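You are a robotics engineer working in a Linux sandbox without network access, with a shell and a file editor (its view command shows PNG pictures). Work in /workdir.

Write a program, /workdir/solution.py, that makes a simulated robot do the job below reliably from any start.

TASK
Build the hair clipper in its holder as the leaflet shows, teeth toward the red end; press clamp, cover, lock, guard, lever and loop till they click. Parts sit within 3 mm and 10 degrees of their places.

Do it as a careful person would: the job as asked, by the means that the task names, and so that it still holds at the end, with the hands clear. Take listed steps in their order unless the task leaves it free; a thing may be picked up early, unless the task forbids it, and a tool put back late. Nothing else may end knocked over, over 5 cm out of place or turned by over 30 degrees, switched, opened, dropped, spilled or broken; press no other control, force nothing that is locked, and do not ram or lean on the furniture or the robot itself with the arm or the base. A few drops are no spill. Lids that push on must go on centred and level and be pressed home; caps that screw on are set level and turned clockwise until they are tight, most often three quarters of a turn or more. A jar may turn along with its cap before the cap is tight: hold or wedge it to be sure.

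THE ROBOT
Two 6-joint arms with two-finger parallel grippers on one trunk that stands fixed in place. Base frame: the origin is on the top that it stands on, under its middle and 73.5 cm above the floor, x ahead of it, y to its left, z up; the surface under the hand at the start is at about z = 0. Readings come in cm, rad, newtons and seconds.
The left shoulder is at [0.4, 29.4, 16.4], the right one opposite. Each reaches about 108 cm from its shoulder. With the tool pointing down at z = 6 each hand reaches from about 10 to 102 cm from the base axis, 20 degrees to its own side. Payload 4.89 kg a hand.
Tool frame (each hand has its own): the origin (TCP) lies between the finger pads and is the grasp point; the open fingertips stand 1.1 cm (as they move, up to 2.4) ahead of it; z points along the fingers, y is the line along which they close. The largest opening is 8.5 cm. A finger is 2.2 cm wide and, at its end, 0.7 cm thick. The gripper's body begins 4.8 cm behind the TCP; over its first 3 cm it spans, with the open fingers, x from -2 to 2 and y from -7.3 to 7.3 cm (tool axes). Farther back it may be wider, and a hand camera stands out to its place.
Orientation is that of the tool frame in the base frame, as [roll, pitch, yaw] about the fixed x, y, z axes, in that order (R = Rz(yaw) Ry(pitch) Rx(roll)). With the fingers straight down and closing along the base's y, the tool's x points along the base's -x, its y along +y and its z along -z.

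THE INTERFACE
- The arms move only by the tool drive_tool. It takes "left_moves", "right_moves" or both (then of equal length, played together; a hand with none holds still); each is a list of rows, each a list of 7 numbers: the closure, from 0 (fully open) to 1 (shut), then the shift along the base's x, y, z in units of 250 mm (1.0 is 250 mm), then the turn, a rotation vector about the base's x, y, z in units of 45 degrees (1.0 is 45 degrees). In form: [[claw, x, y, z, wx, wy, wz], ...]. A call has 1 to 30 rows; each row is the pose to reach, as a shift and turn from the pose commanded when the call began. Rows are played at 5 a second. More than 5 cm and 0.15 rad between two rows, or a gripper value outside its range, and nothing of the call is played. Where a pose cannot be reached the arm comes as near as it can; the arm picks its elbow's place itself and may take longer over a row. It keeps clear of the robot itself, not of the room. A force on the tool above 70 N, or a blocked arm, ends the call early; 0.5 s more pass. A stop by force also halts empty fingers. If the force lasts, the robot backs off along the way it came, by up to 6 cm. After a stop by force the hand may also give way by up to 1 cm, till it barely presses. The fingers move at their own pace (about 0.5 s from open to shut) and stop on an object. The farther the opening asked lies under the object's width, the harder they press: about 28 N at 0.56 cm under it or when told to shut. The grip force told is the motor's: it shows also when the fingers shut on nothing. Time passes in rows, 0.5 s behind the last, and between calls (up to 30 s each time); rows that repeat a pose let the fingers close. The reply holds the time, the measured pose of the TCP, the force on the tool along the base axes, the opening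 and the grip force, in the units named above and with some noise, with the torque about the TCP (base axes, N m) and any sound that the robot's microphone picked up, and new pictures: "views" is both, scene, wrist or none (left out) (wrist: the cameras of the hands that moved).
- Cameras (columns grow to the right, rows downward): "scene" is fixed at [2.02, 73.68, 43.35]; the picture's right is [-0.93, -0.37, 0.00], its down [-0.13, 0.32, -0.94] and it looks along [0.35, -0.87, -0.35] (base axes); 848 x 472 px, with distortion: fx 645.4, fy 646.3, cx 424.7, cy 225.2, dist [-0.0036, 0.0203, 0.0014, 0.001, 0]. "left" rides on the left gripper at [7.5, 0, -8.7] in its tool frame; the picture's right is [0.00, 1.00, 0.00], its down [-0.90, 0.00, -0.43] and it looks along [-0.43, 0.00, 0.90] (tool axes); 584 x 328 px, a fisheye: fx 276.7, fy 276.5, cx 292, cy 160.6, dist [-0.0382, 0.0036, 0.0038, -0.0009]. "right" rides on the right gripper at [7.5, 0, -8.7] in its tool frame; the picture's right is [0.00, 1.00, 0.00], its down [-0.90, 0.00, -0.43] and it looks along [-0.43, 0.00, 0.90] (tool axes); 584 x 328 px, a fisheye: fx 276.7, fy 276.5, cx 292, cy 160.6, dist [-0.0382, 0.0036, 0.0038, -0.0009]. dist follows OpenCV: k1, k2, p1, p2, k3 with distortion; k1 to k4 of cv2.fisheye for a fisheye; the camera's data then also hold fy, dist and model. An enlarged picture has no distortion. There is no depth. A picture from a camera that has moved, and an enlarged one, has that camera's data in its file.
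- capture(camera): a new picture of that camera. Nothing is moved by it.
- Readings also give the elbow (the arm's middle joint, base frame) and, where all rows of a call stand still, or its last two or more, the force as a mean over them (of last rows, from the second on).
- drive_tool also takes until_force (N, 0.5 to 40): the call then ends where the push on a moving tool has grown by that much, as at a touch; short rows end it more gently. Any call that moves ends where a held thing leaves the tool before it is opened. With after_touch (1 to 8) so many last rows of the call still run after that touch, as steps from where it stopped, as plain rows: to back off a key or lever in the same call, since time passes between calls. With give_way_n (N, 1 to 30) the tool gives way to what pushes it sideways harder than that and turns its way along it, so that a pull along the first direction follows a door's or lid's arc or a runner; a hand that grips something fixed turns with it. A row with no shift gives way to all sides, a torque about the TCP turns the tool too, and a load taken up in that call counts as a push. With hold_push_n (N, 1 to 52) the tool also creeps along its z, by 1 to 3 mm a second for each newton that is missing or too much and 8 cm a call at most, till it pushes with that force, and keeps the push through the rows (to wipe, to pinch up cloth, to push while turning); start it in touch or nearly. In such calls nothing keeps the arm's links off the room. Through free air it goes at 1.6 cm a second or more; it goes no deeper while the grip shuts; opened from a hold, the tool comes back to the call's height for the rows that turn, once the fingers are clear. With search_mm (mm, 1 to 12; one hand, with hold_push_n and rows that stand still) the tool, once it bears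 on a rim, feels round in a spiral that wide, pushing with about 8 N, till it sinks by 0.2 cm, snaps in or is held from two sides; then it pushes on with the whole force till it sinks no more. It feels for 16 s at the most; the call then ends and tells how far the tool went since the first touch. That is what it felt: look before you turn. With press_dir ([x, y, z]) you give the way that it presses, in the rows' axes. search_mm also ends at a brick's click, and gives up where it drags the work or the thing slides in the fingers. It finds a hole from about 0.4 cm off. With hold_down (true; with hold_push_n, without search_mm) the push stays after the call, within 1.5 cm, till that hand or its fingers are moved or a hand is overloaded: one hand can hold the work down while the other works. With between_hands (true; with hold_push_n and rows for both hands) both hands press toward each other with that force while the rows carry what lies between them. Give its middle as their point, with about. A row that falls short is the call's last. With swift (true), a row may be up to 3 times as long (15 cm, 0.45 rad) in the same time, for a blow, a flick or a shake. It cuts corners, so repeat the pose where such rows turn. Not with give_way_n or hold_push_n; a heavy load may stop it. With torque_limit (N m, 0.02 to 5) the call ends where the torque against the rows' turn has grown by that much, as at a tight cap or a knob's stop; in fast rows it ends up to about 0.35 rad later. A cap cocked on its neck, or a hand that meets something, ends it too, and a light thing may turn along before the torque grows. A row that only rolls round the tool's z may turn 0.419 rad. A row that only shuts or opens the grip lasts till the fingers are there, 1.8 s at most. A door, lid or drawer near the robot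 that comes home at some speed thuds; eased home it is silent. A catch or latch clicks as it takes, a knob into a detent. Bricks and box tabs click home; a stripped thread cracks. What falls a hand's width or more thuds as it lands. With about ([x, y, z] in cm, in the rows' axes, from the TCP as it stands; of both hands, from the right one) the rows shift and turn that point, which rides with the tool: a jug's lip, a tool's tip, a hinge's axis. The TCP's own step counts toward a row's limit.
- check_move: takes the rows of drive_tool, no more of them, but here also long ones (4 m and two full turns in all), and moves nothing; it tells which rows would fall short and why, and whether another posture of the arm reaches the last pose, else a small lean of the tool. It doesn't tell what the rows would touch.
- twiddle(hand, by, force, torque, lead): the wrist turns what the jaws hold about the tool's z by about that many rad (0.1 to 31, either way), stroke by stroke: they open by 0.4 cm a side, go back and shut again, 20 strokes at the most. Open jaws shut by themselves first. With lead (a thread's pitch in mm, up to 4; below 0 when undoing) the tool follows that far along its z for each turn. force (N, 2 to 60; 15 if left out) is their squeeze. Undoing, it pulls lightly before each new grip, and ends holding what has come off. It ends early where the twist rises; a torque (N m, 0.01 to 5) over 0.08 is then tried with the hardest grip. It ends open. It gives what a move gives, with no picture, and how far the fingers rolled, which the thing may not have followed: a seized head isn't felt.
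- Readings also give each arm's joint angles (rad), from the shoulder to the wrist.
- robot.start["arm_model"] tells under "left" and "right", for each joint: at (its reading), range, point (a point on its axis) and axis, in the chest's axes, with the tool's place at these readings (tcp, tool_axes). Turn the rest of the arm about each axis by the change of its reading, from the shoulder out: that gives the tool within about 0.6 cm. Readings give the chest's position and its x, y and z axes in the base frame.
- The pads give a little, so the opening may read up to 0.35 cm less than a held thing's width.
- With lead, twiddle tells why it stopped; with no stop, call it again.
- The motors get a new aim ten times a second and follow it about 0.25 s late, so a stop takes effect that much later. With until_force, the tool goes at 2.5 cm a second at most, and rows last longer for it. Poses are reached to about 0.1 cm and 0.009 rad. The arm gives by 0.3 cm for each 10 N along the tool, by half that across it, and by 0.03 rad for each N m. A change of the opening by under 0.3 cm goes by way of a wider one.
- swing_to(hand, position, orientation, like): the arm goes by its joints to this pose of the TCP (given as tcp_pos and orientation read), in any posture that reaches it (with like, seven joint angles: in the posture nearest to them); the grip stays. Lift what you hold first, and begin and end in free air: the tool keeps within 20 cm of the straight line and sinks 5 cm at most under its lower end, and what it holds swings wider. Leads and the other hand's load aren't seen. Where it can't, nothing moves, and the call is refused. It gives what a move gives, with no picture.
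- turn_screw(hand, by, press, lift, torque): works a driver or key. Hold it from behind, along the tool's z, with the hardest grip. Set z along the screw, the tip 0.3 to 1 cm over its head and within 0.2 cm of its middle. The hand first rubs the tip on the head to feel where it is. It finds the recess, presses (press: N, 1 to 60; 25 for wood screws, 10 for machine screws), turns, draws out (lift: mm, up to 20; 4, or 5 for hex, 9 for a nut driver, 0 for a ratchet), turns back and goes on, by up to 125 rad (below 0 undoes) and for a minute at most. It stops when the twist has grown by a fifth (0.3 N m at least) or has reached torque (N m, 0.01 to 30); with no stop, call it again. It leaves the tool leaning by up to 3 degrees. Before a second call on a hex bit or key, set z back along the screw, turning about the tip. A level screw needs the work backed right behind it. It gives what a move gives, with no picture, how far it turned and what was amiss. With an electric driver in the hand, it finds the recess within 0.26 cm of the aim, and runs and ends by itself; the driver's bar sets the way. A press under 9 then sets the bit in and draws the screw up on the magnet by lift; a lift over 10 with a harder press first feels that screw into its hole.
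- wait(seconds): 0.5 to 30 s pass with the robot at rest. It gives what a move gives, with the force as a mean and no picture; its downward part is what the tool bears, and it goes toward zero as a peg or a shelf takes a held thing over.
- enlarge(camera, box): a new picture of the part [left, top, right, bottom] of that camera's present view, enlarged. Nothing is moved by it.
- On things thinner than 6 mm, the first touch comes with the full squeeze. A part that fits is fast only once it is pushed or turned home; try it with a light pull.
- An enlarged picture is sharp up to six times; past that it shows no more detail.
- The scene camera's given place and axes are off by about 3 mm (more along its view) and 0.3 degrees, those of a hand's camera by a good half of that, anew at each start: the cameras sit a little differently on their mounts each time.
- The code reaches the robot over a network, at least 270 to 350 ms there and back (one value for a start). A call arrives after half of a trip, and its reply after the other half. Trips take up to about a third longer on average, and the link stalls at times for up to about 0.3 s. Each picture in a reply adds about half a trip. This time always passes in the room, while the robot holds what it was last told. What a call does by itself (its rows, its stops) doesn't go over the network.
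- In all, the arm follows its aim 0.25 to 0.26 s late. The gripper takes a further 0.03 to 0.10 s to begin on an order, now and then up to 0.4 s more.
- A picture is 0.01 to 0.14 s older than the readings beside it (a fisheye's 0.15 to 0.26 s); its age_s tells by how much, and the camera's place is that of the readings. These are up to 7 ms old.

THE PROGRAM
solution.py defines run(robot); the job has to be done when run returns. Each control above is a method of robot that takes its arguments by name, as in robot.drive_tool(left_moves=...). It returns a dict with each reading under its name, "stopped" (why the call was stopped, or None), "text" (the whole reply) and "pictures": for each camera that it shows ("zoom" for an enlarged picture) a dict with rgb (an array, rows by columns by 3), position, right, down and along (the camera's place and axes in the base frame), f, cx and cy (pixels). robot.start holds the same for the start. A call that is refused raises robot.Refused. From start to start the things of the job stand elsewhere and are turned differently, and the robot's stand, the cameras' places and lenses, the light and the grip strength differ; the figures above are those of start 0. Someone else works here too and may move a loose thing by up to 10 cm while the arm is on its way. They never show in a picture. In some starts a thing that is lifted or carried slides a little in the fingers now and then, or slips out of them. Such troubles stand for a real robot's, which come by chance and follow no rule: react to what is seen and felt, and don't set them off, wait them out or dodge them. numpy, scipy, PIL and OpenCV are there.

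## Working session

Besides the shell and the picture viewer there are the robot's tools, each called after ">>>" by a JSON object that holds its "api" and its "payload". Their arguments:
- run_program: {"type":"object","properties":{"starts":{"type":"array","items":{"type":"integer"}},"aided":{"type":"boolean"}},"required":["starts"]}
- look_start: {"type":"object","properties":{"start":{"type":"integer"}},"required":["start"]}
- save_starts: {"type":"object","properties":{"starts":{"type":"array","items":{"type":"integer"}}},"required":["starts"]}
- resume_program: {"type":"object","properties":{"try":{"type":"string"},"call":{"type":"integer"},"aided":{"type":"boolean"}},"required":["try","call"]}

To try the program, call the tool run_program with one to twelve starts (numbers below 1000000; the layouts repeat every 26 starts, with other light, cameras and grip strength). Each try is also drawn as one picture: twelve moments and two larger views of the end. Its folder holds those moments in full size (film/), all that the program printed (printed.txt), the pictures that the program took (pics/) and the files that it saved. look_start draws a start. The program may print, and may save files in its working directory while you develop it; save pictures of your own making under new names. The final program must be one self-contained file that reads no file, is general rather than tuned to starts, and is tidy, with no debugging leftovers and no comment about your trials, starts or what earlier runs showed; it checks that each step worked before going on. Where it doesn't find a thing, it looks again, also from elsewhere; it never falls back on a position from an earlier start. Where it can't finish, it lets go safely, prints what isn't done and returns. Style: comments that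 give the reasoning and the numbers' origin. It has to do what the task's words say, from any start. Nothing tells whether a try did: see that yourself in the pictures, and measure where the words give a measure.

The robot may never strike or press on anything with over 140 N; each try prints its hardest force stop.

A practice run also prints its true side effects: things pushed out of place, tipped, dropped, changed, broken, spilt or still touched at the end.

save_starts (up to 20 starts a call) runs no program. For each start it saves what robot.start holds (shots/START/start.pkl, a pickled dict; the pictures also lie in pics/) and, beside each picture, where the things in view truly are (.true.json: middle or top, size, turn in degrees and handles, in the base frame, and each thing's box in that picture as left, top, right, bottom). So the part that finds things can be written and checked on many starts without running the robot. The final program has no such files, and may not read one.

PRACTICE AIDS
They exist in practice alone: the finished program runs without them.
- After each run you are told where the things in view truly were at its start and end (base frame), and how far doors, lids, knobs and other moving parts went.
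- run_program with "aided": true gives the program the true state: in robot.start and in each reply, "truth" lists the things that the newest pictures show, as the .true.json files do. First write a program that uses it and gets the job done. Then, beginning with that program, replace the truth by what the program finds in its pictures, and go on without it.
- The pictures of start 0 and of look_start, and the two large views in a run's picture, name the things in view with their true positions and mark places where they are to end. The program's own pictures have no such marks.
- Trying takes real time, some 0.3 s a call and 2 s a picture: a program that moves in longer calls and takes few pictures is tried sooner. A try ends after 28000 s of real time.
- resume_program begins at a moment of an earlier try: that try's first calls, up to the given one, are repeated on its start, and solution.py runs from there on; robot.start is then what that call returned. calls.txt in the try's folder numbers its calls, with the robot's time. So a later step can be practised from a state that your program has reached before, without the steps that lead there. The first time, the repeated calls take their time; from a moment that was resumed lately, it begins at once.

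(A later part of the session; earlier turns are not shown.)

```bash
cd /workdir && cat src/40_arm.py src/50_room.py
```

```text
# ---------------------------------------------------------------- one arm

UPRIGHT = np.diag([-1.0, 1, -1, 1])     # between the tool's frame and the hand's
CAMERA_LEAN = np.radians(25.42)
CAMERA = np.array([[0, np.cos(CAMERA_LEAN), np.sin(CAMERA_LEAN), -7.5], [1, 0, 0, 0],
                   [0, np.sin(CAMERA_LEAN), -np.cos(CAMERA_LEAN), 8.73], [0, 0, 0, 1]])     # as built, hand's frame
OPEN = 8.5
WRIST_OFFSET = 13.4     # the tool stands this far beside the plane of the arm (arm_model)
HAND_BALLS = 14
WRIST_RANGE = 172.0     # the last joint's range is 175 degrees


def tip_depth(width):
    """How far the fingertips lie under the TCP: each rides on a 5.75 cm link, 1.1 cm deep when open."""
    return np.sqrt(5.749 ** 2 - (width / 2 - 0.55) ** 2) - 3.3


class Stopped(Exception):
    """A move through what should have been free air did not get to its end."""


class Slipped(Stopped):
    """What the hand held has left it."""


class Arm:
    """Moves one hand and takes its camera's pictures."""

    def __init__(self, robot, name):
        self.robot, self.name = robot, name
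        self.side = 1 if name == "left" else -1
        self.base = np.array(robot.start["arm_model"][name]["point"][0][:2], float)
        self.heard = ""
        self.read(robot.start)
        self.aim = self.pose.copy()
        self.opening = OPEN
        self.lens = robot.start["pictures"][name]
        self.mount = np.eye(4)      # how the camera really sits, from where it should

    def read(self, reply):
        self.reply = reply
        self.heard += " ".join(line for line in reply["text"].splitlines() if line.startswith("heard"))
        tool = np.eye(4)
        tool[:3, :3] = Rotation.from_euler("xyz", reply[self.name + "_orientation"]).as_matrix()
        tool[:3, 3] = reply[self.name + "_tcp_pos"]
        self.pose = tool @ UPRIGHT
        self.width = reply[self.name + "_width"]
        self.force = np.array(reply.get(self.name + "_mean force", reply[self.name + "_wrist_force"]), float)
        self.joints = np.array(reply[self.name + "_joint angles"], float)

    def heading(self, T):
        """The way that the arm's plane points when the hand is at T."""
        dx, dy = T[:2, 3] - self.base
        return np.degrees(np.arctan2(dy, dx) + self.side * np.arcsin(min(1, WRIST_OFFSET / np.hypot(dx, dy))))

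    def wrist(self, T):
        return wrap(yaw_of(T) - self.heading(T))

    def balls(self, T, opening):
        """Hand and arm at T as balls (x, y, z, radius), the hand's first; None where the arm can't reach."""
        hand = [(0, 0, z, 4.3) for z in (9, 13, 17, 21, 25)] + [(-8.2, 0, 9.5, 3.3)]
        for side in (1, -1):
            hand += [(0, side * (opening / 2 + 0.3), z, 1.2) for z in (-1.2, 0.5)]
            hand += [(0, side * (opening / 2 + 1.5), 2.8, 2.0), (0, side * (4.2 + 0.12 * opening), 6.2, 2.3)]
        hand = np.array(hand, float)
        hand[:, :3] = apply(T, hand[:, :3])
        # Link lengths are those of arm_model: 24.2 and 10 to the wrist, forearm 39.2, upper arm 42.5.
        head = apply(T, [0, 0, 24.2])
        plane = pose(*self.base, 16.4, self.heading(pose(*head)))
        along = plane[:3, :3].T @ T[:3, 2]
        link = 10 * unit(np.array([along[2], 0, -along[0]]))     # square to the hand, in the arm's plane
        x, _, z = apply(inv(plane), head) - link
        span = np.hypot(x, z)
        if not 15 < span < 80.5:
            return None
        rise = np.arctan2(z, x) + np.arccos((span ** 2 + 42.5 ** 2 - 39.2 ** 2) / (2 * span * 42.5))
        ex, ez, y = 42.5 * np.cos(rise), 42.5 * np.sin(rise), -self.side * WRIST_OFFSET
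        joints = np.array([(x + link[0], y, z + link[2], 4.5), (x, y, z, 5), (x, 0, z, 4.5), (ex, 0, ez, 5.5),
                           (ex, y, ez, 6.5), (0, y, 0, 6.5), (0, 0, 0, 7), (0, 0, -14, 7)])
        links = np.vstack([np.linspace(a, b, 2 + int(np.linalg.norm(b - a) / 5)) for a, b in zip(joints, joints[1:])])
        links[:, :3] = apply(plane, links[:, :3])
        return np.vstack([hand, links])

    def line(self, A, B, step=4.0):
        """Poses from A to B, eased at both ends; the wrist turns the way that its stops allow."""
        leans = [untwist(pose(yaw=-yaw_of(T)) @ T)[3:] for T in (A, B)]

        def at(f):
            T = pose(*(A[:3, 3] + f * (B[:3, 3] - A[:3, 3])))
            yaw = self.heading(T) + self.wrist(A) + f * (self.wrist(B) - self.wrist(A))
            return T @ pose(yaw=yaw) @ twist(np.r_[0, 0, 0, leans[0] + f * (leans[1] - leans[0])])

        def steps(a, b):
            """A row may turn by 0.15 rad, and near the arm's base the heading changes fast."""
            if np.linalg.norm(untwist(inv(at(a)) @ at(b))[3:]) < 0.145:
                return [at(b)]
            return steps(a, (a + b) / 2) + steps((a + b) / 2, b)
        turn = np.r_[leans[1] - leans[0], np.radians(self.heading(B) + self.wrist(B) - self.heading(A) - self.wrist(A))]
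        pace = np.ones(1 + int(max(np.linalg.norm((B - A)[:3, 3]) / step, np.linalg.norm(turn) / 0.12)))
        if len(pace) > 1:
            pace = np.r_[0.4, pace, 0.4]
        marks = np.r_[0, np.cumsum(pace) / pace.sum()]
        return [T for a, b in zip(marks, marks[1:]) for T in steps(a, b)]

    def rows(self, poses):
        return [[float(x) for x in (1 - self.opening / OPEN, *(T[:3, 3] - self.aim[:3, 3]) / 25,
                                    *untwist(T @ inv(self.aim))[3:] / (np.pi / 4))] for T in poses]

    def play(self, poses, **options):
        """Drives through the poses; gives why that was stopped, or None."""
        for first in range(0, len(poses), 30):
            part = poses[first:first + 30]
            try:
                self.read(self.robot.drive_tool(**{self.name + "_moves": self.rows(part)}, **options))
            except self.robot.Refused as refusal:
                raise Stopped(f"the {self.name} arm refused a move: {refusal}") from refusal
            self.aim, why = part[-1], self.reply["stopped"]
            if why:
                self.aim = self.pose.copy()
                if "left the tool" in why:
                    raise Slipped(f"a part slipped out of the {self.name} hand")
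                return why
        return None

    def go(self, *goals, step=4.0, **options):
        """Through free air by way of these poses."""
        poses = [self.aim]
        for goal in goals:
            poses += self.line(poses[-1], goal, step)
        why = self.play(poses[1:] + poses[-1:], **options)
        if why or np.linalg.norm(self.pose[:3, 3] - goals[-1][:3, 3]) > 1.0:
            self.aim = self.pose.copy()
            raise Stopped(f"the {self.name} hand did not get where it should: {why}")

    def trim(self, goal, tolerance=0.04, tries=8):
        """The joints stick and land up to 0.1 cm off, but the readings are exact: correct until they agree."""
        for _ in range(tries):
            shift, turn = goal[:3, 3] - self.pose[:3, 3], untwist(goal @ inv(self.pose))[3:]
            close = np.linalg.norm(shift[:2]) < tolerance and abs(shift[2]) < 0.08 and np.abs(turn).max() < 0.012
            if close or np.linalg.norm(self.force) > 4:     # where something is in the way, it would only push
                return
            at = pose(*self.aim[:3, 3])
            self.play([at @ twist(0.8 * np.r_[shift, turn]) @ inv(at) @ self.aim])

    def fingers(self, opening):
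        self.opening = float(np.clip(opening, 0, OPEN))
        with suppress(Slipped):     # the width tells whether they have closed on something
            self.play([self.aim] * 2)

    def can_reach(self, goal):
        rows = self.rows(self.line(self.aim, goal))
        return "fall short" not in self.robot.check_move(**{self.name + "_moves": rows})["text"]

    def advance(self, way, force, step=0.15):
        """Moves by way (base axes) until the push has grown by force. The stop comes 0.25 s late, which with
        rows of 0.15 cm is 0.19 cm or 6 N."""
        start, way, count = self.aim, np.array(way, float), int(np.ceil(np.linalg.norm(way) / step))
        if self.play([pose(*way * k / count) @ start for k in range(1, count + 1)], until_force=force):
            # After a touch the robot's aim stays on the line.
            self.aim = pose(*unit(way) * (unit(way) @ (self.pose - start)[:3, 3])) @ start

    def feel_round(self):
        """Lets a thing that bears on a rim find its way in."""
        self.play([self.aim] * 3, hold_push_n=8, search_mm=2)
        self.aim = self.pose.copy()

    def view_of(self, picture):
        """The camera's pose is taken from the tool's readings, so that what is seen and what is reached agree."""
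        return View(picture, self.pose @ CAMERA @ self.mount, [(hand_shape(self.width), self.pose)])

    def look(self):
        return self.view_of(self.robot.capture(camera=self.name)["pictures"][self.name])

    def look_at(self, point, radius):
        """An enlarged picture of what lies within radius of the point."""
        whole = View(self.lens, self.pose @ CAMERA @ self.mount)
        half = np.clip(radius * whole.scale(point), 45, whole.size[1] / 2)
        middle = np.clip(whole.project(point), half, whole.size - half)
        box = [int(x) for x in np.r_[middle - half, middle + half]]
        return self.view_of(self.robot.enlarge(camera=self.name, box=box)["pictures"]["zoom"])
# ---------------------------------------------------------------- keeping clear

LEAFLET_SECTION = [(-9.65, 0), (9.65, 0), (5.65, 26.5)]     # its stand from the side, (y, z)
LEAFLET_HALF_WIDTH = 21.0
PEDESTAL = np.array([(0, 0, z, 5.0) for z in (2, 6, 10, 14)] + [(-1, 0, z, 3.0) for z in range(18, 60, 5)])
BUILT_HEIGHT = 7.2      # of the holder with the whole clipper in it
CARRY_HEIGHT = 8.5      # of the lowest thing that moves with the hand


def gap_between(balls, others):
    return (np.linalg.norm(balls[:, None, :3] - others[:, :3], axis=2) - balls[:, 3:] - others[:, 3]).min()


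def gap_to(balls, T, ends, section):
    """Least gap from balls to a counter-clockwise convex section (y, z), drawn out along x between the ends."""
    p = apply(inv(T), balls[:, :3])
    side = np.roll(section, -1, 0) - np.array(section)
    q = p[:, None, 1:] - section
    foot = np.clip((q * side).sum(2) / (side ** 2).sum(1), 0, 1)[..., None] * side
    across = np.linalg.norm(q - foot, axis=2).min(1)
    across[(side[:, 0] * q[..., 1] > side[:, 1] * q[..., 0]).all(1)] *= -1
    along = np.maximum(ends[0] - p[:, 0], p[:, 0] - ends[1])
    distance = np.where((across > 0) & (along > 0), np.hypot(across, along), np.maximum(across, along))
    return (distance - balls[:, 3]).min()


def gap_to_box(balls, T, low, high):
    return gap_to(balls, T, (low[0], high[0]),
                  [(low[1], low[2]), (high[1], low[2]), (high[1], high[2]), (low[1], high[2])])


class Room:
    """What a moving arm has to keep clear of; the robot itself guards only against its own body."""

    def __init__(self, arms):
        self.arms = arms
        self.leaflets = []
        # Walls stand just beyond the table's right and front edges; until seen, they are taken to be near.
        self.right, self.front = arms[1].base[1] - 8, 68.0

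    def rest_pose(self, arm):
        """High up and turned inward, which swings the shoulder's motor back and out of the other hand's way."""
        return pose(*arm.base, 0, -arm.side * 45) @ pose(26, -arm.side * WRIST_OFFSET, 67)

    def clearance(self, arm, T, opening, load=None, other_at=None):
        """The room to spare (cm) with the hand at T and the other at rest: toward the room, and toward the robot."""
        balls = arm.balls(T, opening)
        if balls is None or abs(arm.wrist(T)) > WRIST_RANGE:
            return np.array([-10.0, -10.0])
        hand, own = balls[:HAND_BALLS], balls[-12:]
        if load is not None:
            balls = np.vstack([balls, np.c_[apply(T, load), np.full(len(load), 0.5)]])
        other = self.arms[arm is self.arms[0]]
        others = other.balls(self.rest_pose(other) if other_at is None else other_at, OPEN)
        room = [(hand[:6, 2] - hand[:6, 3]).min() - 1.5, (balls[:-4, 1] - balls[:-4, 3]).min() - (self.right - 2),
                self.front + 2 - (balls[:, 0] + balls[:, 3]).max()]
        room += [gap_to(balls, leaflet, (-LEAFLET_HALF_WIDTH, LEAFLET_HALF_WIDTH), LEAFLET_SECTION) - 0.7
                 for leaflet in self.leaflets]
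        # The margins toward the robot's own parts are those at which check_move begins to object.
        robot = [gap_between(balls, others) - 2.0, gap_between(balls, PEDESTAL), gap_between(hand, own) - 2.0]
        return np.array([min(room), min(robot)])

    def ease(self, arm, T):
        """For choosing among poses that would all serve: the room to spare, of which 1 cm is enough."""
        return min(1, *self.clearance(arm, T, OPEN))

    def route(self, arm, goal, load=None):
        """Poses that lead to the goal: up or back along the fingers, across over everything low, and in again."""
        start, other = arm.aim, self.arms[arm is self.arms[0]]
        lowest = np.vstack([[(x, y, -2.5) for x in (-1.1, 1.1) for y in (-5, 5)]] + ([] if load is None else [load]))

        def raised(T, height, way):
            return pose(*way * max(0, height - apply(T, lowest)[:, 2].min()) / way[2]) @ T

        def spare(T):
            return self.clearance(arm, T, arm.opening, load, other.aim)

        def passable(stops, need):
            return all((spare(T) >= need).all() for A, B in zip(stops, stops[1:]) for T in arm.line(A, B, 3.0))
        if np.linalg.norm(np.cross(goal[:3, 3] - start[:3, 3], goal[:3, 2])) < 1.0 and \
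                np.linalg.norm(untwist(inv(start) @ goal)[3:]) < 0.2:
            return [goal]
        ways = []
        for height in (CARRY_HEIGHT, 15, 30, 45, 56):
            for back in {False, not (upright(start) and upright(goal))}:
                A, B = (raised(T, height, T[:3, 2] if back else np.array([0, 0, 1.0])) for T in (start, goal))
                ways.append([start, A, B, goal])
                for x, y, wrist in np.ndindex(3, 5, 2):
                    via = pose(20 + 10 * x, 12 * y - 24, max(height + 2.5, min(A[2, 3], B[2, 3])))
                    ways.append([start, A, via @ pose(yaw=arm.heading(via) + arm.wrist((A, B)[wrist])), B, goal])
        ways.sort(key=lambda way: len(way) + sum(np.linalg.norm((A - B)[:3, 3]) for A, B in zip(way, way[1:])))
        at_ends = np.minimum(spare(start), spare(goal))
        for enough, less in ((1.0, 0.3), (0.0, 0.6), (-1.0, 1.0)):
            for way in ways:
                if passable(way, np.minimum(enough, at_ends - less)):
                    return way[1:]
        raise Stopped(f"the {arm.name} hand has no free way")
```

```bash
cd /workdir && cat src/55_find.py src/60_holds.py
```

```text
# ---------------------------------------------------------------- finding things on the table

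TABLE_BACK = -4.0       # the robot stands at the table's back edge
LEFT_END = 62.0         # of the part of the table that is searched
# The parts' mean colours against the table's, as tones_of gives them.
TONES = {"shell": (-.64, -.07, .1), "slider": (-.13, .57, -.51), "board": (-.17, -.28, -.2), "motor": (.23, -.03, 0),
         "battery": (.04, -.38, .5), "clamp": (.42, .07, -.88), "cover": (-.21, -.06, .06), "block": (.67, -.04, .01),
         "gold plate": (.24, .14, -.66), "steel plate": (.56, -.04, .04), "lock": (-.39, .8, -.02),
         "guard": (-.35, -.1, .11), "lever": (.36, -.07, .05), "loop": (-.24, -.61, .06)}


def log_colours(view, points):
    """The logarithm of the colour at each of a two-dimensional array of points, and which of them are in sight."""
    pixels = view.project(points)
    return np.log(view.sample(pixels) + 8), view.inside(pixels)


def find_leaflets(views):
    """The poses of the leaflets on their stands, by the rim of the bright paper against the dark table."""
    slope = unit(np.r_[0, np.subtract(LEAFLET_SECTION[2], LEAFLET_SECTION[0])])
    foot = np.r_[0, LEAFLET_SECTION[0][0], 0.3]
    rim = [(foot + [x, 0, 0], -slope) for x in np.linspace(-19, 19, 14)]
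    # From outside the stand's foot plate ends the bright patch, from inside the sloping sheet does.
    rim += [(foot + [side * LEAFLET_HALF_WIDTH, 0, 0] + way * d, np.array([side, 0, 0]))
            for side in (1, -1) for way in (slope, np.array([0, 1, 0])) for d in (2, 4, 6, 8)]
    points, outward = np.array(rim).transpose(1, 0, 2)

    def merits(places, offset):
        turns = Rotation.from_euler("z", places[:, 2:], degrees=True).as_matrix()
        merit = []
        for view in views:
            (inner, seen), (outer, also) = (log_colours(view, np.einsum("nij,kj->nki", turns, points + d * outward)
                                                        + (places * [1, 1, 0])[:, None]) for d in (-offset, offset))
            merit.append((np.clip((inner - outer).min(2) / 0.4, -1, 1) * (seen & also)).mean(1))
        return np.max(merit, axis=0)
    places = np.mgrid[40:72:1.5, -40:95:1.5, -105:-74:3.0].reshape(3, -1).T      # a leaflet faces the robot
    merit, found = merits(places, 1.3), []
    while len(found) < 2 and merit.max() > 0.3:
        near = places[merit.argmax()] + np.mgrid[-1.8:1.9:0.3, -1.8:1.9:0.3, -4:4.1:0.8].reshape(3, -1).T
        x, y, yaw = near[(merits(near, 0.4) + merits(near, 0.8)).argmax()]
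        found.append(pose(x, y, 0, yaw))
        merit[np.abs(places[:, 1] - y) < 2 * LEAFLET_HALF_WIDTH] = 0
    return found


def find_right_edge(view, base):
    """Where the table ends beyond the arm's base: the first line along which its colour steps."""
    ys = np.arange(base[1] - 6.5, base[1] - 28, -0.25)
    colours, _ = log_colours(view, np.array([[(x, y, 0) for x in np.arange(18, 50.0)] for y in ys]))
    steps = np.median(np.linalg.norm(colours[4:] - colours[:-4], axis=2), axis=1)
    return ys[2 + np.argmax(steps > min(0.1, 0.5 * steps.max()))]


def find_holder(view, shape):
    """The holder is the one wooden thing that is over 6 cm wide; its x points to the red end."""
    grid = np.mgrid[12:50:0.25, -40:40:0.25, 2:3].reshape(3, 152, 320).transpose(1, 2, 0)
    colours, seen = log_colours(view, grid)
    warmth = colours[..., 0] - colours[..., 2]
    wood = ((warmth > np.median(warmth) + 0.25) & seen).astype(np.uint8)
    wood = cv2.morphologyEx(cv2.morphologyEx(wood, cv2.MORPH_CLOSE, np.ones((3, 3))), cv2.MORPH_OPEN,
                            cv2.getStructuringElement(cv2.MORPH_ELLIPSE, (25, 25)))
    count, labels = cv2.connectedComponents(wood)
    T, quality = max((place_of(view, shape, pose(*grid[labels == label].mean(0)[:2]), 3, np.arange(0, 360, 2.0))
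                      for label in range(1, count)), key=lambda f: f[1], default=(None, 0))
    if quality < 0.2:
        return None
    ends = [T, T @ pose(yaw=180)]
    tops = [apply(end, [(x, y, 3.86) for x in (7.3, 7.9, 8.5) for y in (-0.8, 0, 0.8)]) for end in ends]
    colours, _ = log_colours(view, np.array(tops))
    return ends[(colours[..., 0] - colours[..., 1]).max(1).argmax()]


def free_table(view, room, balls, solids):
    """Which pixels show the table or what lies loose on it. balls: the arms. solids: (corners, pose)."""
    pixels = np.dstack(np.meshgrid(*(np.arange(n) for n in view.size)))
    x, y, _ = view.meet(pixels, 0).transpose(2, 0, 1)
    free = ((x > TABLE_BACK) & (x < room.front) & (y > room.right + 1) & (y < LEFT_END + 4)).astype(np.uint8)
    cube = np.array(list(np.ndindex(3, 3, 3))) - 1.0
    hulls = [ball[:3] + ball[3] * unit(cube) for ball in balls] + [apply(T, corners) for corners, T in solids]
    for hull in hulls:
        if ((hull - view.camera[:3, 3]) @ view.camera[:3, 2]).min() > 1:
            cv2.fillConvexPoly(free, cv2.convexHull(view.project(hull).astype(np.int32)), 0)
    return cv2.erode(free, np.ones((9, 9))) > 0


def spots(view, free):
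    """The outlines (pixels) of what stands out from the table by its sharp edges."""
    slope = np.linalg.norm(np.concatenate(np.gradient(np.log(view.smooth + 8), axis=(0, 1)), axis=2), axis=2)
    edges = ((slope > max(0.05, 4 * np.median(slope[free]))) & free).astype(np.uint8)
    edges = cv2.morphologyEx(edges, cv2.MORPH_CLOSE, np.ones((5, 5)))
    return [outline[:, 0] for outline in cv2.findContours(edges, cv2.RETR_EXTERNAL, cv2.CHAIN_APPROX_SIMPLE)[0]]


def tones_of(view, free):
    """Each pixel's colour against the table's, which takes out the light's: as brightness, redness and blueness."""
    colours = np.log(view.smooth + 8)
    red, green, blue = (colours - np.median(colours[free], axis=0)).transpose(2, 0, 1)
    return np.dstack([green, red - green, blue - green])


def off_tone(part, tone):
    """How unlike the part's a tone is, in units of what lamps and cameras do to it."""
    usual = np.array(TONES[part.name])
    return np.linalg.norm((tone - usual) / np.r_[0.22, 0.05 + 0.2 * np.abs(usual[1:]).max() * np.ones(2)], axis=-1)


def merit_of(view, tones, part, T, quality):
    """How well a fit explains the picture: the share of edges found, less for a wrong colour or what is cut off."""
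    pixels = view.project(apply(T, part.shape.inner))
    seen = view.inside(pixels)
    if seen.mean() < 0.5:
        return 0.0
    column, row = pixels[seen].astype(int).T
    return quality * seen.mean() * np.exp(-(off_tone(part, tones[row, column].mean(0)) / 4) ** 2)


def sightings(view, free, parts):
    """The ways to explain a spot on the table by one of the parts, as (merit, part, pose)."""
    tones, found = tones_of(view, free), []
    scale = view.scale(view.meet(view.size / 2, 0))
    marked = [(cv2.minAreaRect(view.meet(outline, 0.8)[:, :2].astype(np.float32)),
               np.nonzero(cv2.fillPoly(np.zeros(free.shape, np.uint8), [outline], 1))) for outline in spots(view, free)]
    for part, stance in [(part, stance) for part in parts for stance in part.stances()]:
        width, length = np.sort(np.ptp(apply(stance, part.shape.hull)[:, :2], axis=0))
        blurred = cv2.blur(tones, (1 + int(0.6 * width * scale),) * 2)
        turns = np.arange(0, 360 / part.fold if upright(stance) else 360, 4 if length > 6 else 9)
        for (middle, sides, _), (rows, columns) in marked:
            off = off_tone(part, blurred[rows, columns])
            if min(sides) < 0.7 * width or max(sides) < 0.7 * length or off.min() > 3:
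                continue
            # Shadows make a spot about 2 cm larger than its part; a still larger one holds several things.
            near, radius, trust = middle, abs(max(sides) - length) / 2 + 0.5, 1.0
            if radius > 2.3 + length / 4:
                near, radius, trust = view.meet([columns[off.argmin()], rows[off.argmin()]], 1)[:2], length / 2 + 0.5, 0.8
            found += [(trust * merit_of(view, tones, part, T, quality), part, T)
                      for T, quality in placings(view, part.shape, pose(*near) @ stance, radius, turns, 2)]
    return found


def share_out(found, lying):
    """Adds to lying (part: pose) each part's best sighting that no better one has claimed."""
    def within(part, T, other, U):
        middle = np.r_[apply(T, part.shape.middle), 0][None]
        return gap_to_box(middle, U, other.low - [0, 0, 3], other.high + [0, 0, 3]) < 0.3
    # Chance fits a small part more easily than a large one.
    for merit, part, T in sorted(found, key=lambda f: -f[0] - 0.02 * f[1].shape.reach):
        if merit > 0.25 and part not in lying and \
                not any(within(part, T, *other) or within(*other, part, T) for other in lying.items()):
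            lying[part] = T


def recognised(view, part, near):
    """The pose of the part that lies within 2 cm of the point near, and the share of its edges that were found."""
    fits = [place_of(view, part.shape, pose(*near[:2]) @ stance, 2, np.arange(0, 360, 4.0)) for stance in part.stances()]
    # Several parts look the same upside down.
    best = max(fits, key=lambda f: f[1] + 0.05 * upright(f[0]))
    # Look-alikes can crowd the true pose out of a scan, so each quarter turn gets a chance of its own.
    fits = [place_of(view, part.shape, best[0], 0.7, (turn - 3, turn, turn + 3)) for turn in (0, 90, 180, 270)]
    T, quality = max(best, *fits, key=lambda f: f[1])
    if part.name == "battery" and upright(T):
        # Its ends differ in little but the colour of the gold contact.
        colours, _ = log_colours(view, apply(T, [[(2.1, 0, 1.92), (-2.1, 0, 1.92)]]))
        T = T @ pose(yaw=180 * (colours[0, :, 0] - colours[0, :, 2]).argmax())
    return T, quality
# ---------------------------------------------------------------- choosing a hold

SPARE_OPENING = 1.2     # the fingers come down this much wider than the part
LOOK_HEIGHT = 10.0      # over the grip: from there the camera has the part near the middle of its picture
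LEANS = (-30, 60)       # how far the hand can lean at the table, toward its camera and away from it


def fingertips(hand, width):
    """The two ends of the line on which the fingertips end."""
    return apply(hand, [(x, 0, -tip_depth(width)) for x in (-1.1, 1.1)])


class Hold:
    """A way to take a part. turn: by how much it is taken as turned, where that looks the same. lean: of the hand
    against the part's own z. Only the part's own grip with no lean is direct: with any other the part is first
    moved to a better spot, and stood upright on the way."""

    def __init__(self, part, arm, turn, crosswise, flip, lean):
        self.part, self.arm, self.turn = part, arm, pose(yaw=turn)
        tips, self.width = part.cross if crosswise else part.grip
        # The hand leans about the part's middle, so that the pads cover it from any side.
        middle = pose(*tips[:2, 3], part.shape.middle[2], yaw_of(tips) + flip)
        self.tips = middle @ pitch(lean) @ pose(z=tips[2, 3] - middle[2, 3])
        self.key = (arm.name, crosswise, (turn + flip) % 360, lean)
        self.direct = not crosswise and not lean
        # Unflipped, the camera looks from the tail, with most of the shell in sight.
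        self.cost = (flip > 0) if self.direct else 20 + crosswise + abs(lean) / 5 + abs(lean - np.clip(lean, *LEANS))
        self.held = self.imprint = None     # once taken: the part's pose in the hand, and how it looks there
        self.misses = self.snaps_before = 0

    def hand(self, place):
        """The hand for the part at place. The fingertips may brush the table (3 N), or they ride up over a plate."""
        hand = place @ self.turn @ self.tips @ pose(z=tip_depth(self.width))
        return pose(z=max(0, -0.12 - fingertips(hand, self.width)[:, 2].min())) @ hand

    def trouble(self, hand, room, boxes):
        """What counts against this hand pose, from 0 up; infinite where it can't be. boxes: what stands around."""
        if abs(hand[2, 1]) > 0.3 or hand[2, 2] < 0.4:
            return np.inf
        opening, way = self.width + SPARE_OPENING, [hand @ pose(z=z) for z in (0, 5, LOOK_HEIGHT)]
        to_room, to_robot = np.min([room.clearance(self.arm, T, opening) for T in way], axis=0)
        # Of itself the robot keeps clear, and its balls are up to 3 cm too large: that is worth a try, as a last resort.
        if to_room < 0 or to_robot < -3:
            return np.inf
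        balls = np.vstack([self.arm.balls(T, opening)[:HAND_BALLS] for T in way])
        crowded = min((gap_to_box(balls, *box) for box in boxes), default=1.0)
        return 2 * max(0, 2 - min(to_room, to_robot)) + 25 * (to_robot < 0) + 60 * max(0, 0.3 - crowded)

    def trouble_at(self, place, room, boxes, seat):
        """The same for taking the part from its place, and to its seat."""
        trouble = self.trouble(self.hand(place), room, boxes)
        if self.direct and trouble < np.inf:
            at_seat = room.clearance(self.arm, self.hand(seat @ inv(self.turn)), self.width + SPARE_OPENING).min()
            trouble += 2 * max(0, 2 - at_seat) if at_seat > 0 else np.inf
        return trouble


def on_the_rest(part, place):
    return part.on_rest and upright(place) and place[2, 3] > REST_HEIGHT / 2


def holds_of(part, arms):
    return [Hold(part, arm, 360 * k // part.fold, crosswise, flip, lean)
            for arm in arms for k in range(part.fold) for crosswise in (False, True) for flip in (0, 180)
            for lean in range(-165, 181, 15)]


def best_hold(holds, place, room, boxes, seat, arm_at_work):
    best, least = None, np.inf
    for hold in sorted(holds, key=lambda hold: hold.cost + 2 * (hold.arm is not arm_at_work)):
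        cost = hold.cost + 2 * (hold.arm is not arm_at_work)
        if cost < least:
            cost += hold.trouble_at(place, room, boxes, seat)
            if cost < least:
                best, least = hold, cost
    return best
```

```bash
cd /workdir && cat src/80_job.py
```

```text
# ---------------------------------------------------------------- the job

SQUEEZE = 0.8           # the fingers are asked this far under the part's width, for their full force
GIVE = 0.03             # cm by which the arm gives for each newton
HOME = 0.13             # a part that is felt to stop higher than this over its seat is not on it
FOUND = 0.42            # the least share of a part's edges that counts as seeing it
AROUND = np.array([(0, 0), (1, 0), (-1, 0), (0, 1), (0, -1)])
LEAFLET_CORNERS = np.array([(x, y, z) for x in (-LEAFLET_HALF_WIDTH, LEAFLET_HALF_WIDTH) for y, z in LEAFLET_SECTION])


class Failed(Exception):
    """A step did not work."""


def camera_over(point, yaw, distance):
    """The upright hand's pose that has the point in the middle of its camera's picture."""
    camera = pose(yaw=yaw) @ CAMERA
    return pose(*(point - camera[:3, 2] * distance - camera[:3, 3]), yaw)


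class Job:
    def __init__(self, robot):
        self.robot = robot
        self.arms = [Arm(robot, "left"), Arm(robot, "right")]
        self.room = Room(self.arms)
        self.parts = leaflet_steps()
        self.holder = holder_shape()
        self.holder_at = None
        self.shell_in_holder = SHELL_IN_HOLDER
        self.built = []
        self.lying = {}     # where the parts on the table were last seen
        self.lost_at = {}   # where a part that is missing was last known to be
        self.missed = []    # (part, point): where a close look did not find it
        self.rest = {}      # where thin parts have lain, and so where their rest stands
        self.holds = []     # the ways to take the part whose turn it is
        self.hold = None    # that of them by which it is in the hand

    def seat_of(self, part):
        return self.holder_at @ self.shell_in_holder @ part.seat

    def travel(self, goal, **options):
        load = None if self.hold is None else apply(self.hold.held, self.hold.part.box)
        self.arm.go(*self.room.route(self.arm, goal, load), step=4.0 if load is None else 3.0, **options)

    def use(self, arm):
        """One arm works while the other rests."""
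        if arm is not self.arm:
            self.travel(self.room.rest_pose(self.arm))
            self.arm = arm

    # ------------------------------------------------------------ looking round

    def survey(self):
        """Each arm in turn looks over its half of the table and learns how its camera sits."""
        for arm in self.arms:
            arm.go(pose(z=max(0, 34 - arm.pose[2, 3])) @ arm.pose)      # well over the leaflets, 26.5 cm high
        wide, found = [], []
        for arm in self.arms[::-1]:
            self.use(arm)
            for x, y in ((30, 25), (26, 8), (34, 15)):
                self.travel(pose(x, y * arm.side, 50))
                wide.append(arm.look())
                self.room.leaflets = find_leaflets(wide)
                if self.holder_at is None:
                    self.holder_at = find_holder(wide[-1], self.holder)
                if self.room.leaflets and self.holder_at is not None:
                    break
            else:
                raise Failed("the holder or the leaflet is not to be seen")
            self.room.right = find_right_edge(wide[0], self.arms[1].base)
            self.room.front = apply(self.room.leaflets[0], LEAFLET_CORNERS)[:, 0].max()
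            found += self.sweep(self.parts)
            self.calibrate()
        share_out(found, self.lying)

    def sweep(self, parts):
        """Sightings on this arm's half of the table: from outside and from inside, to see round the arm's base."""
        side, found = self.arm.side, []
        for hand, y in ((pose(25, 8 * side, 50, 90 * side), 14), (pose(34, 42.2 * side + 3.7, 50, -90 * side), 34)):
            self.travel(hand)
            for x in (15, 48):
                found += self.sight(np.array([x, y * side, 0.0]), 22, parts)
        return found

    def sight(self, point, radius, parts):
        view = self.arm.look_at(point, radius)
        balls = np.vstack([arm.balls(arm.pose, arm.opening)[6:] for arm in self.arms] + [PEDESTAL])
        solids = [(LEAFLET_CORNERS, T) for T in self.room.leaflets] + [(self.holder.hull, self.holder_at)]
        found = sightings(view, free_table(view, self.room, balls, solids), parts)
        for missed, point in self.missed:
            found = [(merit * (0.7 if part is missed and np.linalg.norm(apply(T, part.shape.middle) - point) < 3 else 1),
                      part, T) for merit, part, T in found]
        return found

    def search(self, part):
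        """Looks round where the part was last known to be, and then over the whole table."""
        self.arm.opening = OPEN
        if part in self.lost_at:
            x, y = self.lost_at.pop(part)
            over = [pose(x, y, 34, yaw) @ pose(-back) for back in (6, 14) for yaw in (0, 45, -45, 90, -90, 135, -135)]
            with suppress(Stopped):     # to look, any pose near there will do
                self.travel(max(over, key=lambda T: self.room.ease(self.arm, T)))
            share_out([s for s in self.sight(np.array([x, y, 0]), 15, [part]) if s[0] > 0.4], self.lying)
        if part not in self.lying:
            found = []
            for arm in sorted(self.arms, key=lambda arm: arm is not self.arm):
                self.use(arm)
                found += self.sweep(self.parts[len(self.built):])
            self.lying = {}
            share_out(found, self.lying)
        if part not in self.lying:
            raise Failed("it is nowhere to be seen")

    def calibrate(self):
        """Finds how the camera sits on its mount, and the holder's exact place, from four sides of the holder."""
        arm, views = self.arm, []
        arm.opening = OPEN
        sides = [(camera_over(apply(self.holder_at, [x, 0, 2]), yaw_of(self.holder_at) + turn, distance), x, distance)
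                 for x, turn, distance in ((0, 90, 26), (6, 0, 18), (-6, 180, 18), (0, -90, 26))]
        for T, x, distance in sorted(sides, key=lambda side: arm.wrist(side[0]) * arm.side):
            point = apply(self.holder_at, [x, 0, 2])
            options = [camera_over(point, yaw_of(T) + turn, distance + more) for more in (0, 8) for turn in (0, 25, -25)]
            self.travel(max(options, key=lambda T: self.room.ease(arm, T)))
            view = arm.look_at(point, distance / 2)
            views.append((view, view.camera, place_of(view, self.holder, self.holder_at, 1.5, (-2, 0, 2))[0]))
        # The mount is off by about 0.15 cm and 3 mrad; the holder stands level on the table.
        spread, u = np.array([0.2, 0.2, 0.3, 0.005, 0.005, 0.005, 0.5, 0.5, 0.03, 0, 0, 0.02]), np.zeros(12)
        start = views[0][2]

        def misfit(u):
            misses = []
            for (view, camera, _), (points, pixels, normals, _) in zip(views, seen):
                view.camera = camera @ twist(u[:6])
                miss = view.project(apply(start @ twist(u[6:]), points)) - pixels
                misses.append((miss * normals).sum(1) / view.scale(start[:3, 3]))
            return np.concatenate(misses)
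        for first, reach, tolerance in ((True, 0.1, 0.2), (False, 0.1, 0.04), (False, 0.08, 0.03)):
            seen = []
            for view, camera, alone in views:
                view.camera = camera @ twist(u[:6])
                seen.append(matches(view, self.holder, alone if first else start @ twist(u[6:]), reach))
            u = settle(misfit, np.concatenate([s[3] for s in seen]), u, spread, tolerance)
        arm.mount, self.holder_at = arm.mount @ twist(u[:6]), start @ twist(u[6:])

    # ------------------------------------------------------------ picking up

    def boxes_around(self, part):
        boxes = [(T, other.low, other.high) for other, T in self.lying.items() if other is not part]
        boxes += [(T, other.low - [0, 0, REST_HEIGHT], other.high * [1, 1, 0]) for other, T in self.rest.items()
                  if not (other is part and part in self.lying and on_the_rest(part, self.lying[part]))]
        boxes.append((self.holder_at, (-11.5, -4.5, 0), (11.5, 4.5, 1.2)))
        return boxes + [(self.holder_at, (-11.5, -3.5, 0), (10.5, 3, BUILT_HEIGHT))]

    def choose(self, part):
        hold = best_hold(self.holds, self.lying[part], self.room, self.boxes_around(part), self.seat_of(part), self.arm)
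        if hold is None:
            raise Failed("no hand can get at it")
        return hold

    def pick(self, part):
        """One try at taking the part from the table. A hold that has failed counts as worse from then on."""
        if part not in self.lying:
            self.search(part)
        hold = self.choose(part)
        self.use(hold.arm)
        with suppress(Stopped):
            self.arm.opening = min(OPEN, hold.width + 3)
            self.travel(hold.hand(self.lying[part]) @ pose(z=LOOK_HEIGHT))
            if not self.recognise(part):
                return
            hold = self.choose(part)
            if hold.arm is not self.arm or self.grasp(part, hold):
                return
        for other in self.holds:
            other.cost += 12 * (other.key == hold.key)

    def recognise(self, part):
        """Looks at where the part was last seen, and notes where it lies now."""
        middle = apply(self.lying.pop(part), part.shape.middle)
        self.lost_at[part] = middle[:2]
        T, quality = recognised(self.arm.look_at(middle, part.shape.reach + 2), part, middle)
        if quality > FOUND:
            self.lying[part] = T
        else:
            self.missed.append((part, middle))
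        return quality > FOUND

    def close_view(self, part, T):
        return self.arm.look_at(apply(T, part.shape.middle), min(7, part.shape.reach + 1))

    def grasp(self, part, hold):
        """Down to just over the part, a last look, further down and close; tells whether the part is held."""
        arm, shape, T = self.arm, part.shape, self.lying[part]
        hand = hold.hand(T)
        above = pose(z=apply(T, shape.hull)[:, 2].max() + 0.3 - fingertips(hand, hold.width)[:, 2].min())
        arm.opening = hold.width + SPARE_OPENING
        self.travel(above @ hand @ pose(z=1.2), until_force=8)
        if not arm.can_reach(hand):
            return False
        T, quality = fit(self.close_view(part, T), shape, T, [0.2, 0.2, 0, 0, 0, 0.05], about=shape.pivot(T))
        if quality < FOUND:
            return False
        hand = hold.hand(T)
        arm.go(above @ hand)
        arm.trim(above @ hand, 0.07)
        if not self.close_on(hold, hand):
            return False
        if on_the_rest(part, self.lying.pop(part)):
            self.rest[part] = T
        # The pads have centred and squared it; it still lies at its level.
        moved = arm.pose @ inv(hand)
        T = pose(*apply(moved, T[:3, 3])[:2], T[2, 3], yaw_of(moved)) @ pose(*-T[:3, 3]) @ T @ hold.turn
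        view = self.close_view(part, T)
        T, _ = fit(view, shape, T, [0.1, 0.1, 0, 0, 0, 0.02], about=shape.pivot(T))
        hold.held, hold.imprint = inv(arm.pose) @ T, imprint(view, shape, T)
        return True

    def close_on(self, hold, hand):
        """Feels its way down to the hand pose and closes the fingers; tells whether they have the part."""
        arm, opening = self.arm, self.arm.opening
        arm.advance(hand[:3, 3] - arm.pose[:3, 3], 5, 0.4)
        if np.linalg.norm(hand[:3, 3] - arm.pose[:3, 3]) < 0.4:
            arm.trim(hand, 0.06, 4)
            arm.fingers(hold.width - SQUEEZE)
            if self.holding(hold):
                self.hold, hold.snaps_before = hold, arm.heard.count("snap")
                return True
            arm.fingers(opening)
        return False

    def holding(self, hold):
        return abs(self.arm.width - hold.width) < 0.35

    def let_go(self, spare):
        self.arm.fingers(self.hold.width + spare)
        self.hold = None

    def in_fingers(self, view):
        """Notes where the part is in the hand now; tells whether it is still fit to be built in."""
        hold, hand = self.hold, self.arm.pose
        about = hand @ pose(*apply(hold.held, hold.part.shape.middle))
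        # It has stayed, slid down or along, or turned about the closing line. One picture can't tell a mix of these
        # from none, and as highlights wander, each has to fit better by a margin.
        guesses = [(pose(), [0.03, 0.03, 0, 0, 0, 0.005], 0)]
        guesses += [(pose(z=-z), [0.015, 0.03, 0.15, 0, 0, 0.005], 0.12) for z in (0.25, 0.5, 0.75, 1)]
        guesses += [(pose(x), [0.15, 0.03, 0, 0, 0, 0.005], 0.15) for x in (-0.3, 0.3)]
        guesses += [(pitch(turn), [0.05, 0.03, 0.05, 0, 0.1, 0.005], 0.22) for turn in (-24, -12, 12, 24)]
        held, best = hold.held, 0.35
        for move, spread, margin in guesses:
            T, quality = fit(view, hold.imprint, about @ move @ inv(about) @ hand @ held, spread, about=about @ move)
            if quality - margin > best:
                hold.held, best = inv(hand) @ T, quality - margin
        return best > 0.35 and abs(hold.held[0, 2]) < 0.1

    def move_aside(self):
        """Sets the held part down, as upright as the hand can lean, on a free spot from which its own grip can take it."""
        arm, hold, part = self.arm, self.hold, self.hold.part
        boxes, seat = self.boxes_around(part), self.seat_of(part)
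        self.holds = holds_of(part, self.arms)
        direct = [other for other in self.holds if not other.cost]
        hand = pitch(np.clip(np.degrees(np.arctan2(-hold.held[0, 2], hold.held[2, 2])), *LEANS))
        hand = part.shape.stance(hand @ hold.held) @ inv(hold.held)
        hand = pose(z=max(0, -fingertips(hand, hold.width)[:, 2].min())) @ hand
        standing = part.shape.stance(pose(yaw=yaw_of(hand @ hold.held)))
        x0, y0, _ = apply(arm.pose @ hold.held, part.shape.middle)
        places = [(np.hypot(x - x0, y - y0) + abs(turn) / 30, pose(x, y, 0, yaw_of(arm.pose) + turn))
                  for x in range(14, 46, 3) for y in range(-30, 31, 3) for turn in range(-135, 181, 45)]
        for _, spot in sorted(places, key=lambda place: place[0]):
            balls = np.c_[apply(spot @ standing, part.box), np.full(len(part.box), 3.0)]
            if all(gap_to_box(balls, *box) > 0 for box in boxes) and hold.trouble(spot @ hand, self.room, boxes) < 3 and \
                    any(other.trouble_at(spot @ standing, self.room, boxes, seat) == 0 for other in direct):
                break
        else:
            raise Failed("there is no free spot to take it anew")
        self.travel(pose(z=2) @ spot @ hand)
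        arm.advance([0, 0, -2.3], 3)
        part.fallen |= not upright(arm.pose @ hold.held) or arm.pose[2, 3] > hand[2, 3] + 0.5
        self.let_go(SPARE_OPENING)
        self.lying[part] = spot @ standing

    # ------------------------------------------------------------ building in

    def site(self, view, hiders=()):
        """Where this picture has the holder and the shell. Taken from the same picture as the part in the hand,
        what is left of the camera's error drops out between them."""
        shell = self.parts[0]
        hiders = list(hiders) + [(part.shape, self.seat_of(part)) for part in self.built[1:]]
        in_holder = [(shell.shape, self.seat_of(shell))] if self.built else []
        H, _ = fit(view, self.holder, self.holder_at, [0.05, 0.05, 0, 0, 0, 0.003], hiders + in_holder)
        S = H @ self.shell_in_holder
        if self.built:
            # Its parallel edges invite a fit that is off by a wall, so one from further off has to be clearly better.
            fits = [fit(view, shell.shape, S @ pose(x, y), [0.05, 0.05, 0, 0, 0, 0.005], hiders) for x, y in 0.15 * AROUND]
            S, _ = max(fits[:1] + [(T, share - 0.05) for T, share in fits[1:] if share > FOUND], key=lambda f: f[1])
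        return H, S

    def site_view(self, part, point):
        return self.arm.look_at(point, 6.5 if part.shape.reach > 5 else 4.5)

    def seat_seen(self, view, part):
        hiders = [(part.shape, self.arm.pose @ self.hold.held)]
        _, S = self.site(view, hiders)
        if part.name == "guard":
            # It clips onto the steel plate, which has some play on its pins.
            plate, lock = self.built[-2:]
            hiders.append((lock.shape, S @ lock.seat))
            S = fit(view, plate.shape, S @ plate.seat, [0.05, 0.1, 0, 0, 0, 0.02], hiders)[0] @ inv(plate.seat)
        return S @ part.seat

    def lower(self, part, goal):
        """Brings the hand down to the goal; tells whether the part is home."""
        arm = self.arm

        def gap():
            return arm.pose[2, 3] - goal[2, 3] - part.drop

        def clicked():
            return arm.heard.count("snap") > self.hold.snaps_before

        def entered(x, y):
            above = pose(x, y, part.entry + 0.3) @ goal
            arm.go(above)
            arm.trim(above)
            if part.on_tab:
                arm.advance([0, 0, -0.75], 2, 0.06)
                return gap() < part.entry - 0.3 or clicked()
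            arm.advance([0, 0, -part.entry - 0.6], 5 if part.clicks else 3)
            return gap() < HOME or clicked()

        # Feeling round takes 8 N, too much for a tab: there the hole is sought by light touches.
        if not any(entered(x, y) for x, y in (0.12 * AROUND if part.on_tab else np.zeros((2, 2)))):
            if part.on_tab:
                return False
            arm.feel_round()
        if not part.clicks:
            return gap() < HOME
        # At some 24 N the parts begin to slide in the fingers, and the guard levers the lock off.
        for force in (9, 14):
            if not clicked() and gap() > -0.4:
                arm.advance([0, 0, -gap() - 0.2 - GIVE * force], force, 0.1)
        if not clicked():
            # Where the push has tipped the clipper, the catch may take as it comes level again.
            arm.go(pose(z=max(0.3, gap() + 0.3)) @ goal, step=0.15)
            if clicked():
                arm.go(goal, step=0.15)
        return clicked()

    def insert(self, part):
        """One try at putting the held part on its seat and letting go; tells whether it is there."""
        arm, hold, hover = self.arm, self.hold, pose(z=5 if part.on_tab else part.entry + 1.5)
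        self.travel(hover @ self.seat_of(part) @ inv(hold.held))
        if not self.holding(hold):
            raise Slipped(f"the {part.name} is no longer in the hand")
        view = self.site_view(part, apply(arm.pose @ hold.held, part.shape.middle) - [0, 0, hover[2, 3] / 2.5])
        hold.direct = self.in_fingers(view)
        if not (hold.direct and self.lower(part, self.seat_seen(view, part) @ inv(hold.held))):
            return False
        hand = arm.pose
        self.let_go(0.6)
        arm.go(pose(z=2) @ arm.aim)
        arm.opening = OPEN
        arm.go(pose(z=2.5) @ arm.aim)
        if self.seated(part):
            return True
        # It lies askew where it was let go: it is taken out, and taken anew from the table.
        arm.opening, hold.direct = hold.width + 0.6, False
        arm.go(pose(z=2) @ hand)
        if not self.close_on(hold, hand):
            raise Slipped(f"the {part.name} is not where it was let go")
        return False

    def seated(self, part):
        """Whether the part is on its seat: its click tells that, or else that no other pose fits the picture better."""
        shape, view = part.shape, self.site_view(part, apply(self.seat_of(part), part.shape.middle))
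        self.built.append(part)
        H, S = self.site(view)
        if not part.clicks:
            T, quality = fit(view, shape, S @ part.seat, [0.15, 0.15, 0, 0.02, 0.02, 0.05])
            for roll, tilt in ((0, 0), (0.2, 0), (-0.2, 0), (0, 0.2), (0, -0.2)):
                about = shape.pivot(T) @ twist([0, 0, 0.3 if roll or tilt else part.entry, roll, tilt, 0])
                U, better = fit(view, shape, about @ inv(shape.pivot(T)) @ T, [0.2, 0.2, 0.05, 0.05, 0.05, 0.05],
                                about=about)
                if quality < 0.3 or better > quality + 0.1 and apart(shape, U, T) > 0.3:
                    self.built.pop()
                    return False
        self.shell_in_holder = inv(H) @ S
        return True

    def press_again(self):
        """After the sound of a catch that opens: presses the catches of the head home again, with shut fingertips."""
        arm = self.arm
        for _ in range(3):
            if "pop" not in self.arms[0].heard + self.arms[1].heard:
                return
            self.arms[0].heard = self.arms[1].heard = ""
            for part in [part for part in self.built if part.name in ("cover", "lock", "guard")]:
                top = apply(self.seat_of(part), [min(0, part.grip[0][0, 3]), 0, part.high[2]])
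                arm.opening = 0
                self.travel(pose(*top, yaw_of(arm.aim)) @ pose(z=tip_depth(0) + 1))
                arm.advance([0, 0, -1.6], 9, 0.1)
        raise Failed("a catch keeps opening")

    def build_in(self, part):
        self.holds = holds_of(part, self.arms)
        for _ in range(30):
            try:
                if self.hold is None:
                    self.pick(part)
                elif not self.hold.direct or self.hold.misses == 3:
                    self.move_aside()
                else:
                    self.hold.misses += 1
                    if self.insert(part):
                        return
            except Slipped:
                self.hold, part.fallen = None, True
                self.lost_at[part] = self.arm.pose[:2, 3]
            except Stopped:
                pass    # the next round goes on from where the hand has got to
        raise Failed("it would not go in")

    def run(self):
        troubles = (Failed, Stopped, self.robot.Refused)
        try:
            self.survey()
            for part in self.parts[len(self.built):]:
                self.build_in(part)
                self.press_again()
        except troubles as trouble:
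            print(f"Stopped: {trouble}. Not built in:", ", ".join(part.name for part in self.parts[len(self.built):]))
        with suppress(*troubles):
            if self.hold is not None:
                self.move_aside()
            self.travel(self.room.rest_pose(self.arm))


def run(robot):
    Job(robot).run()
```

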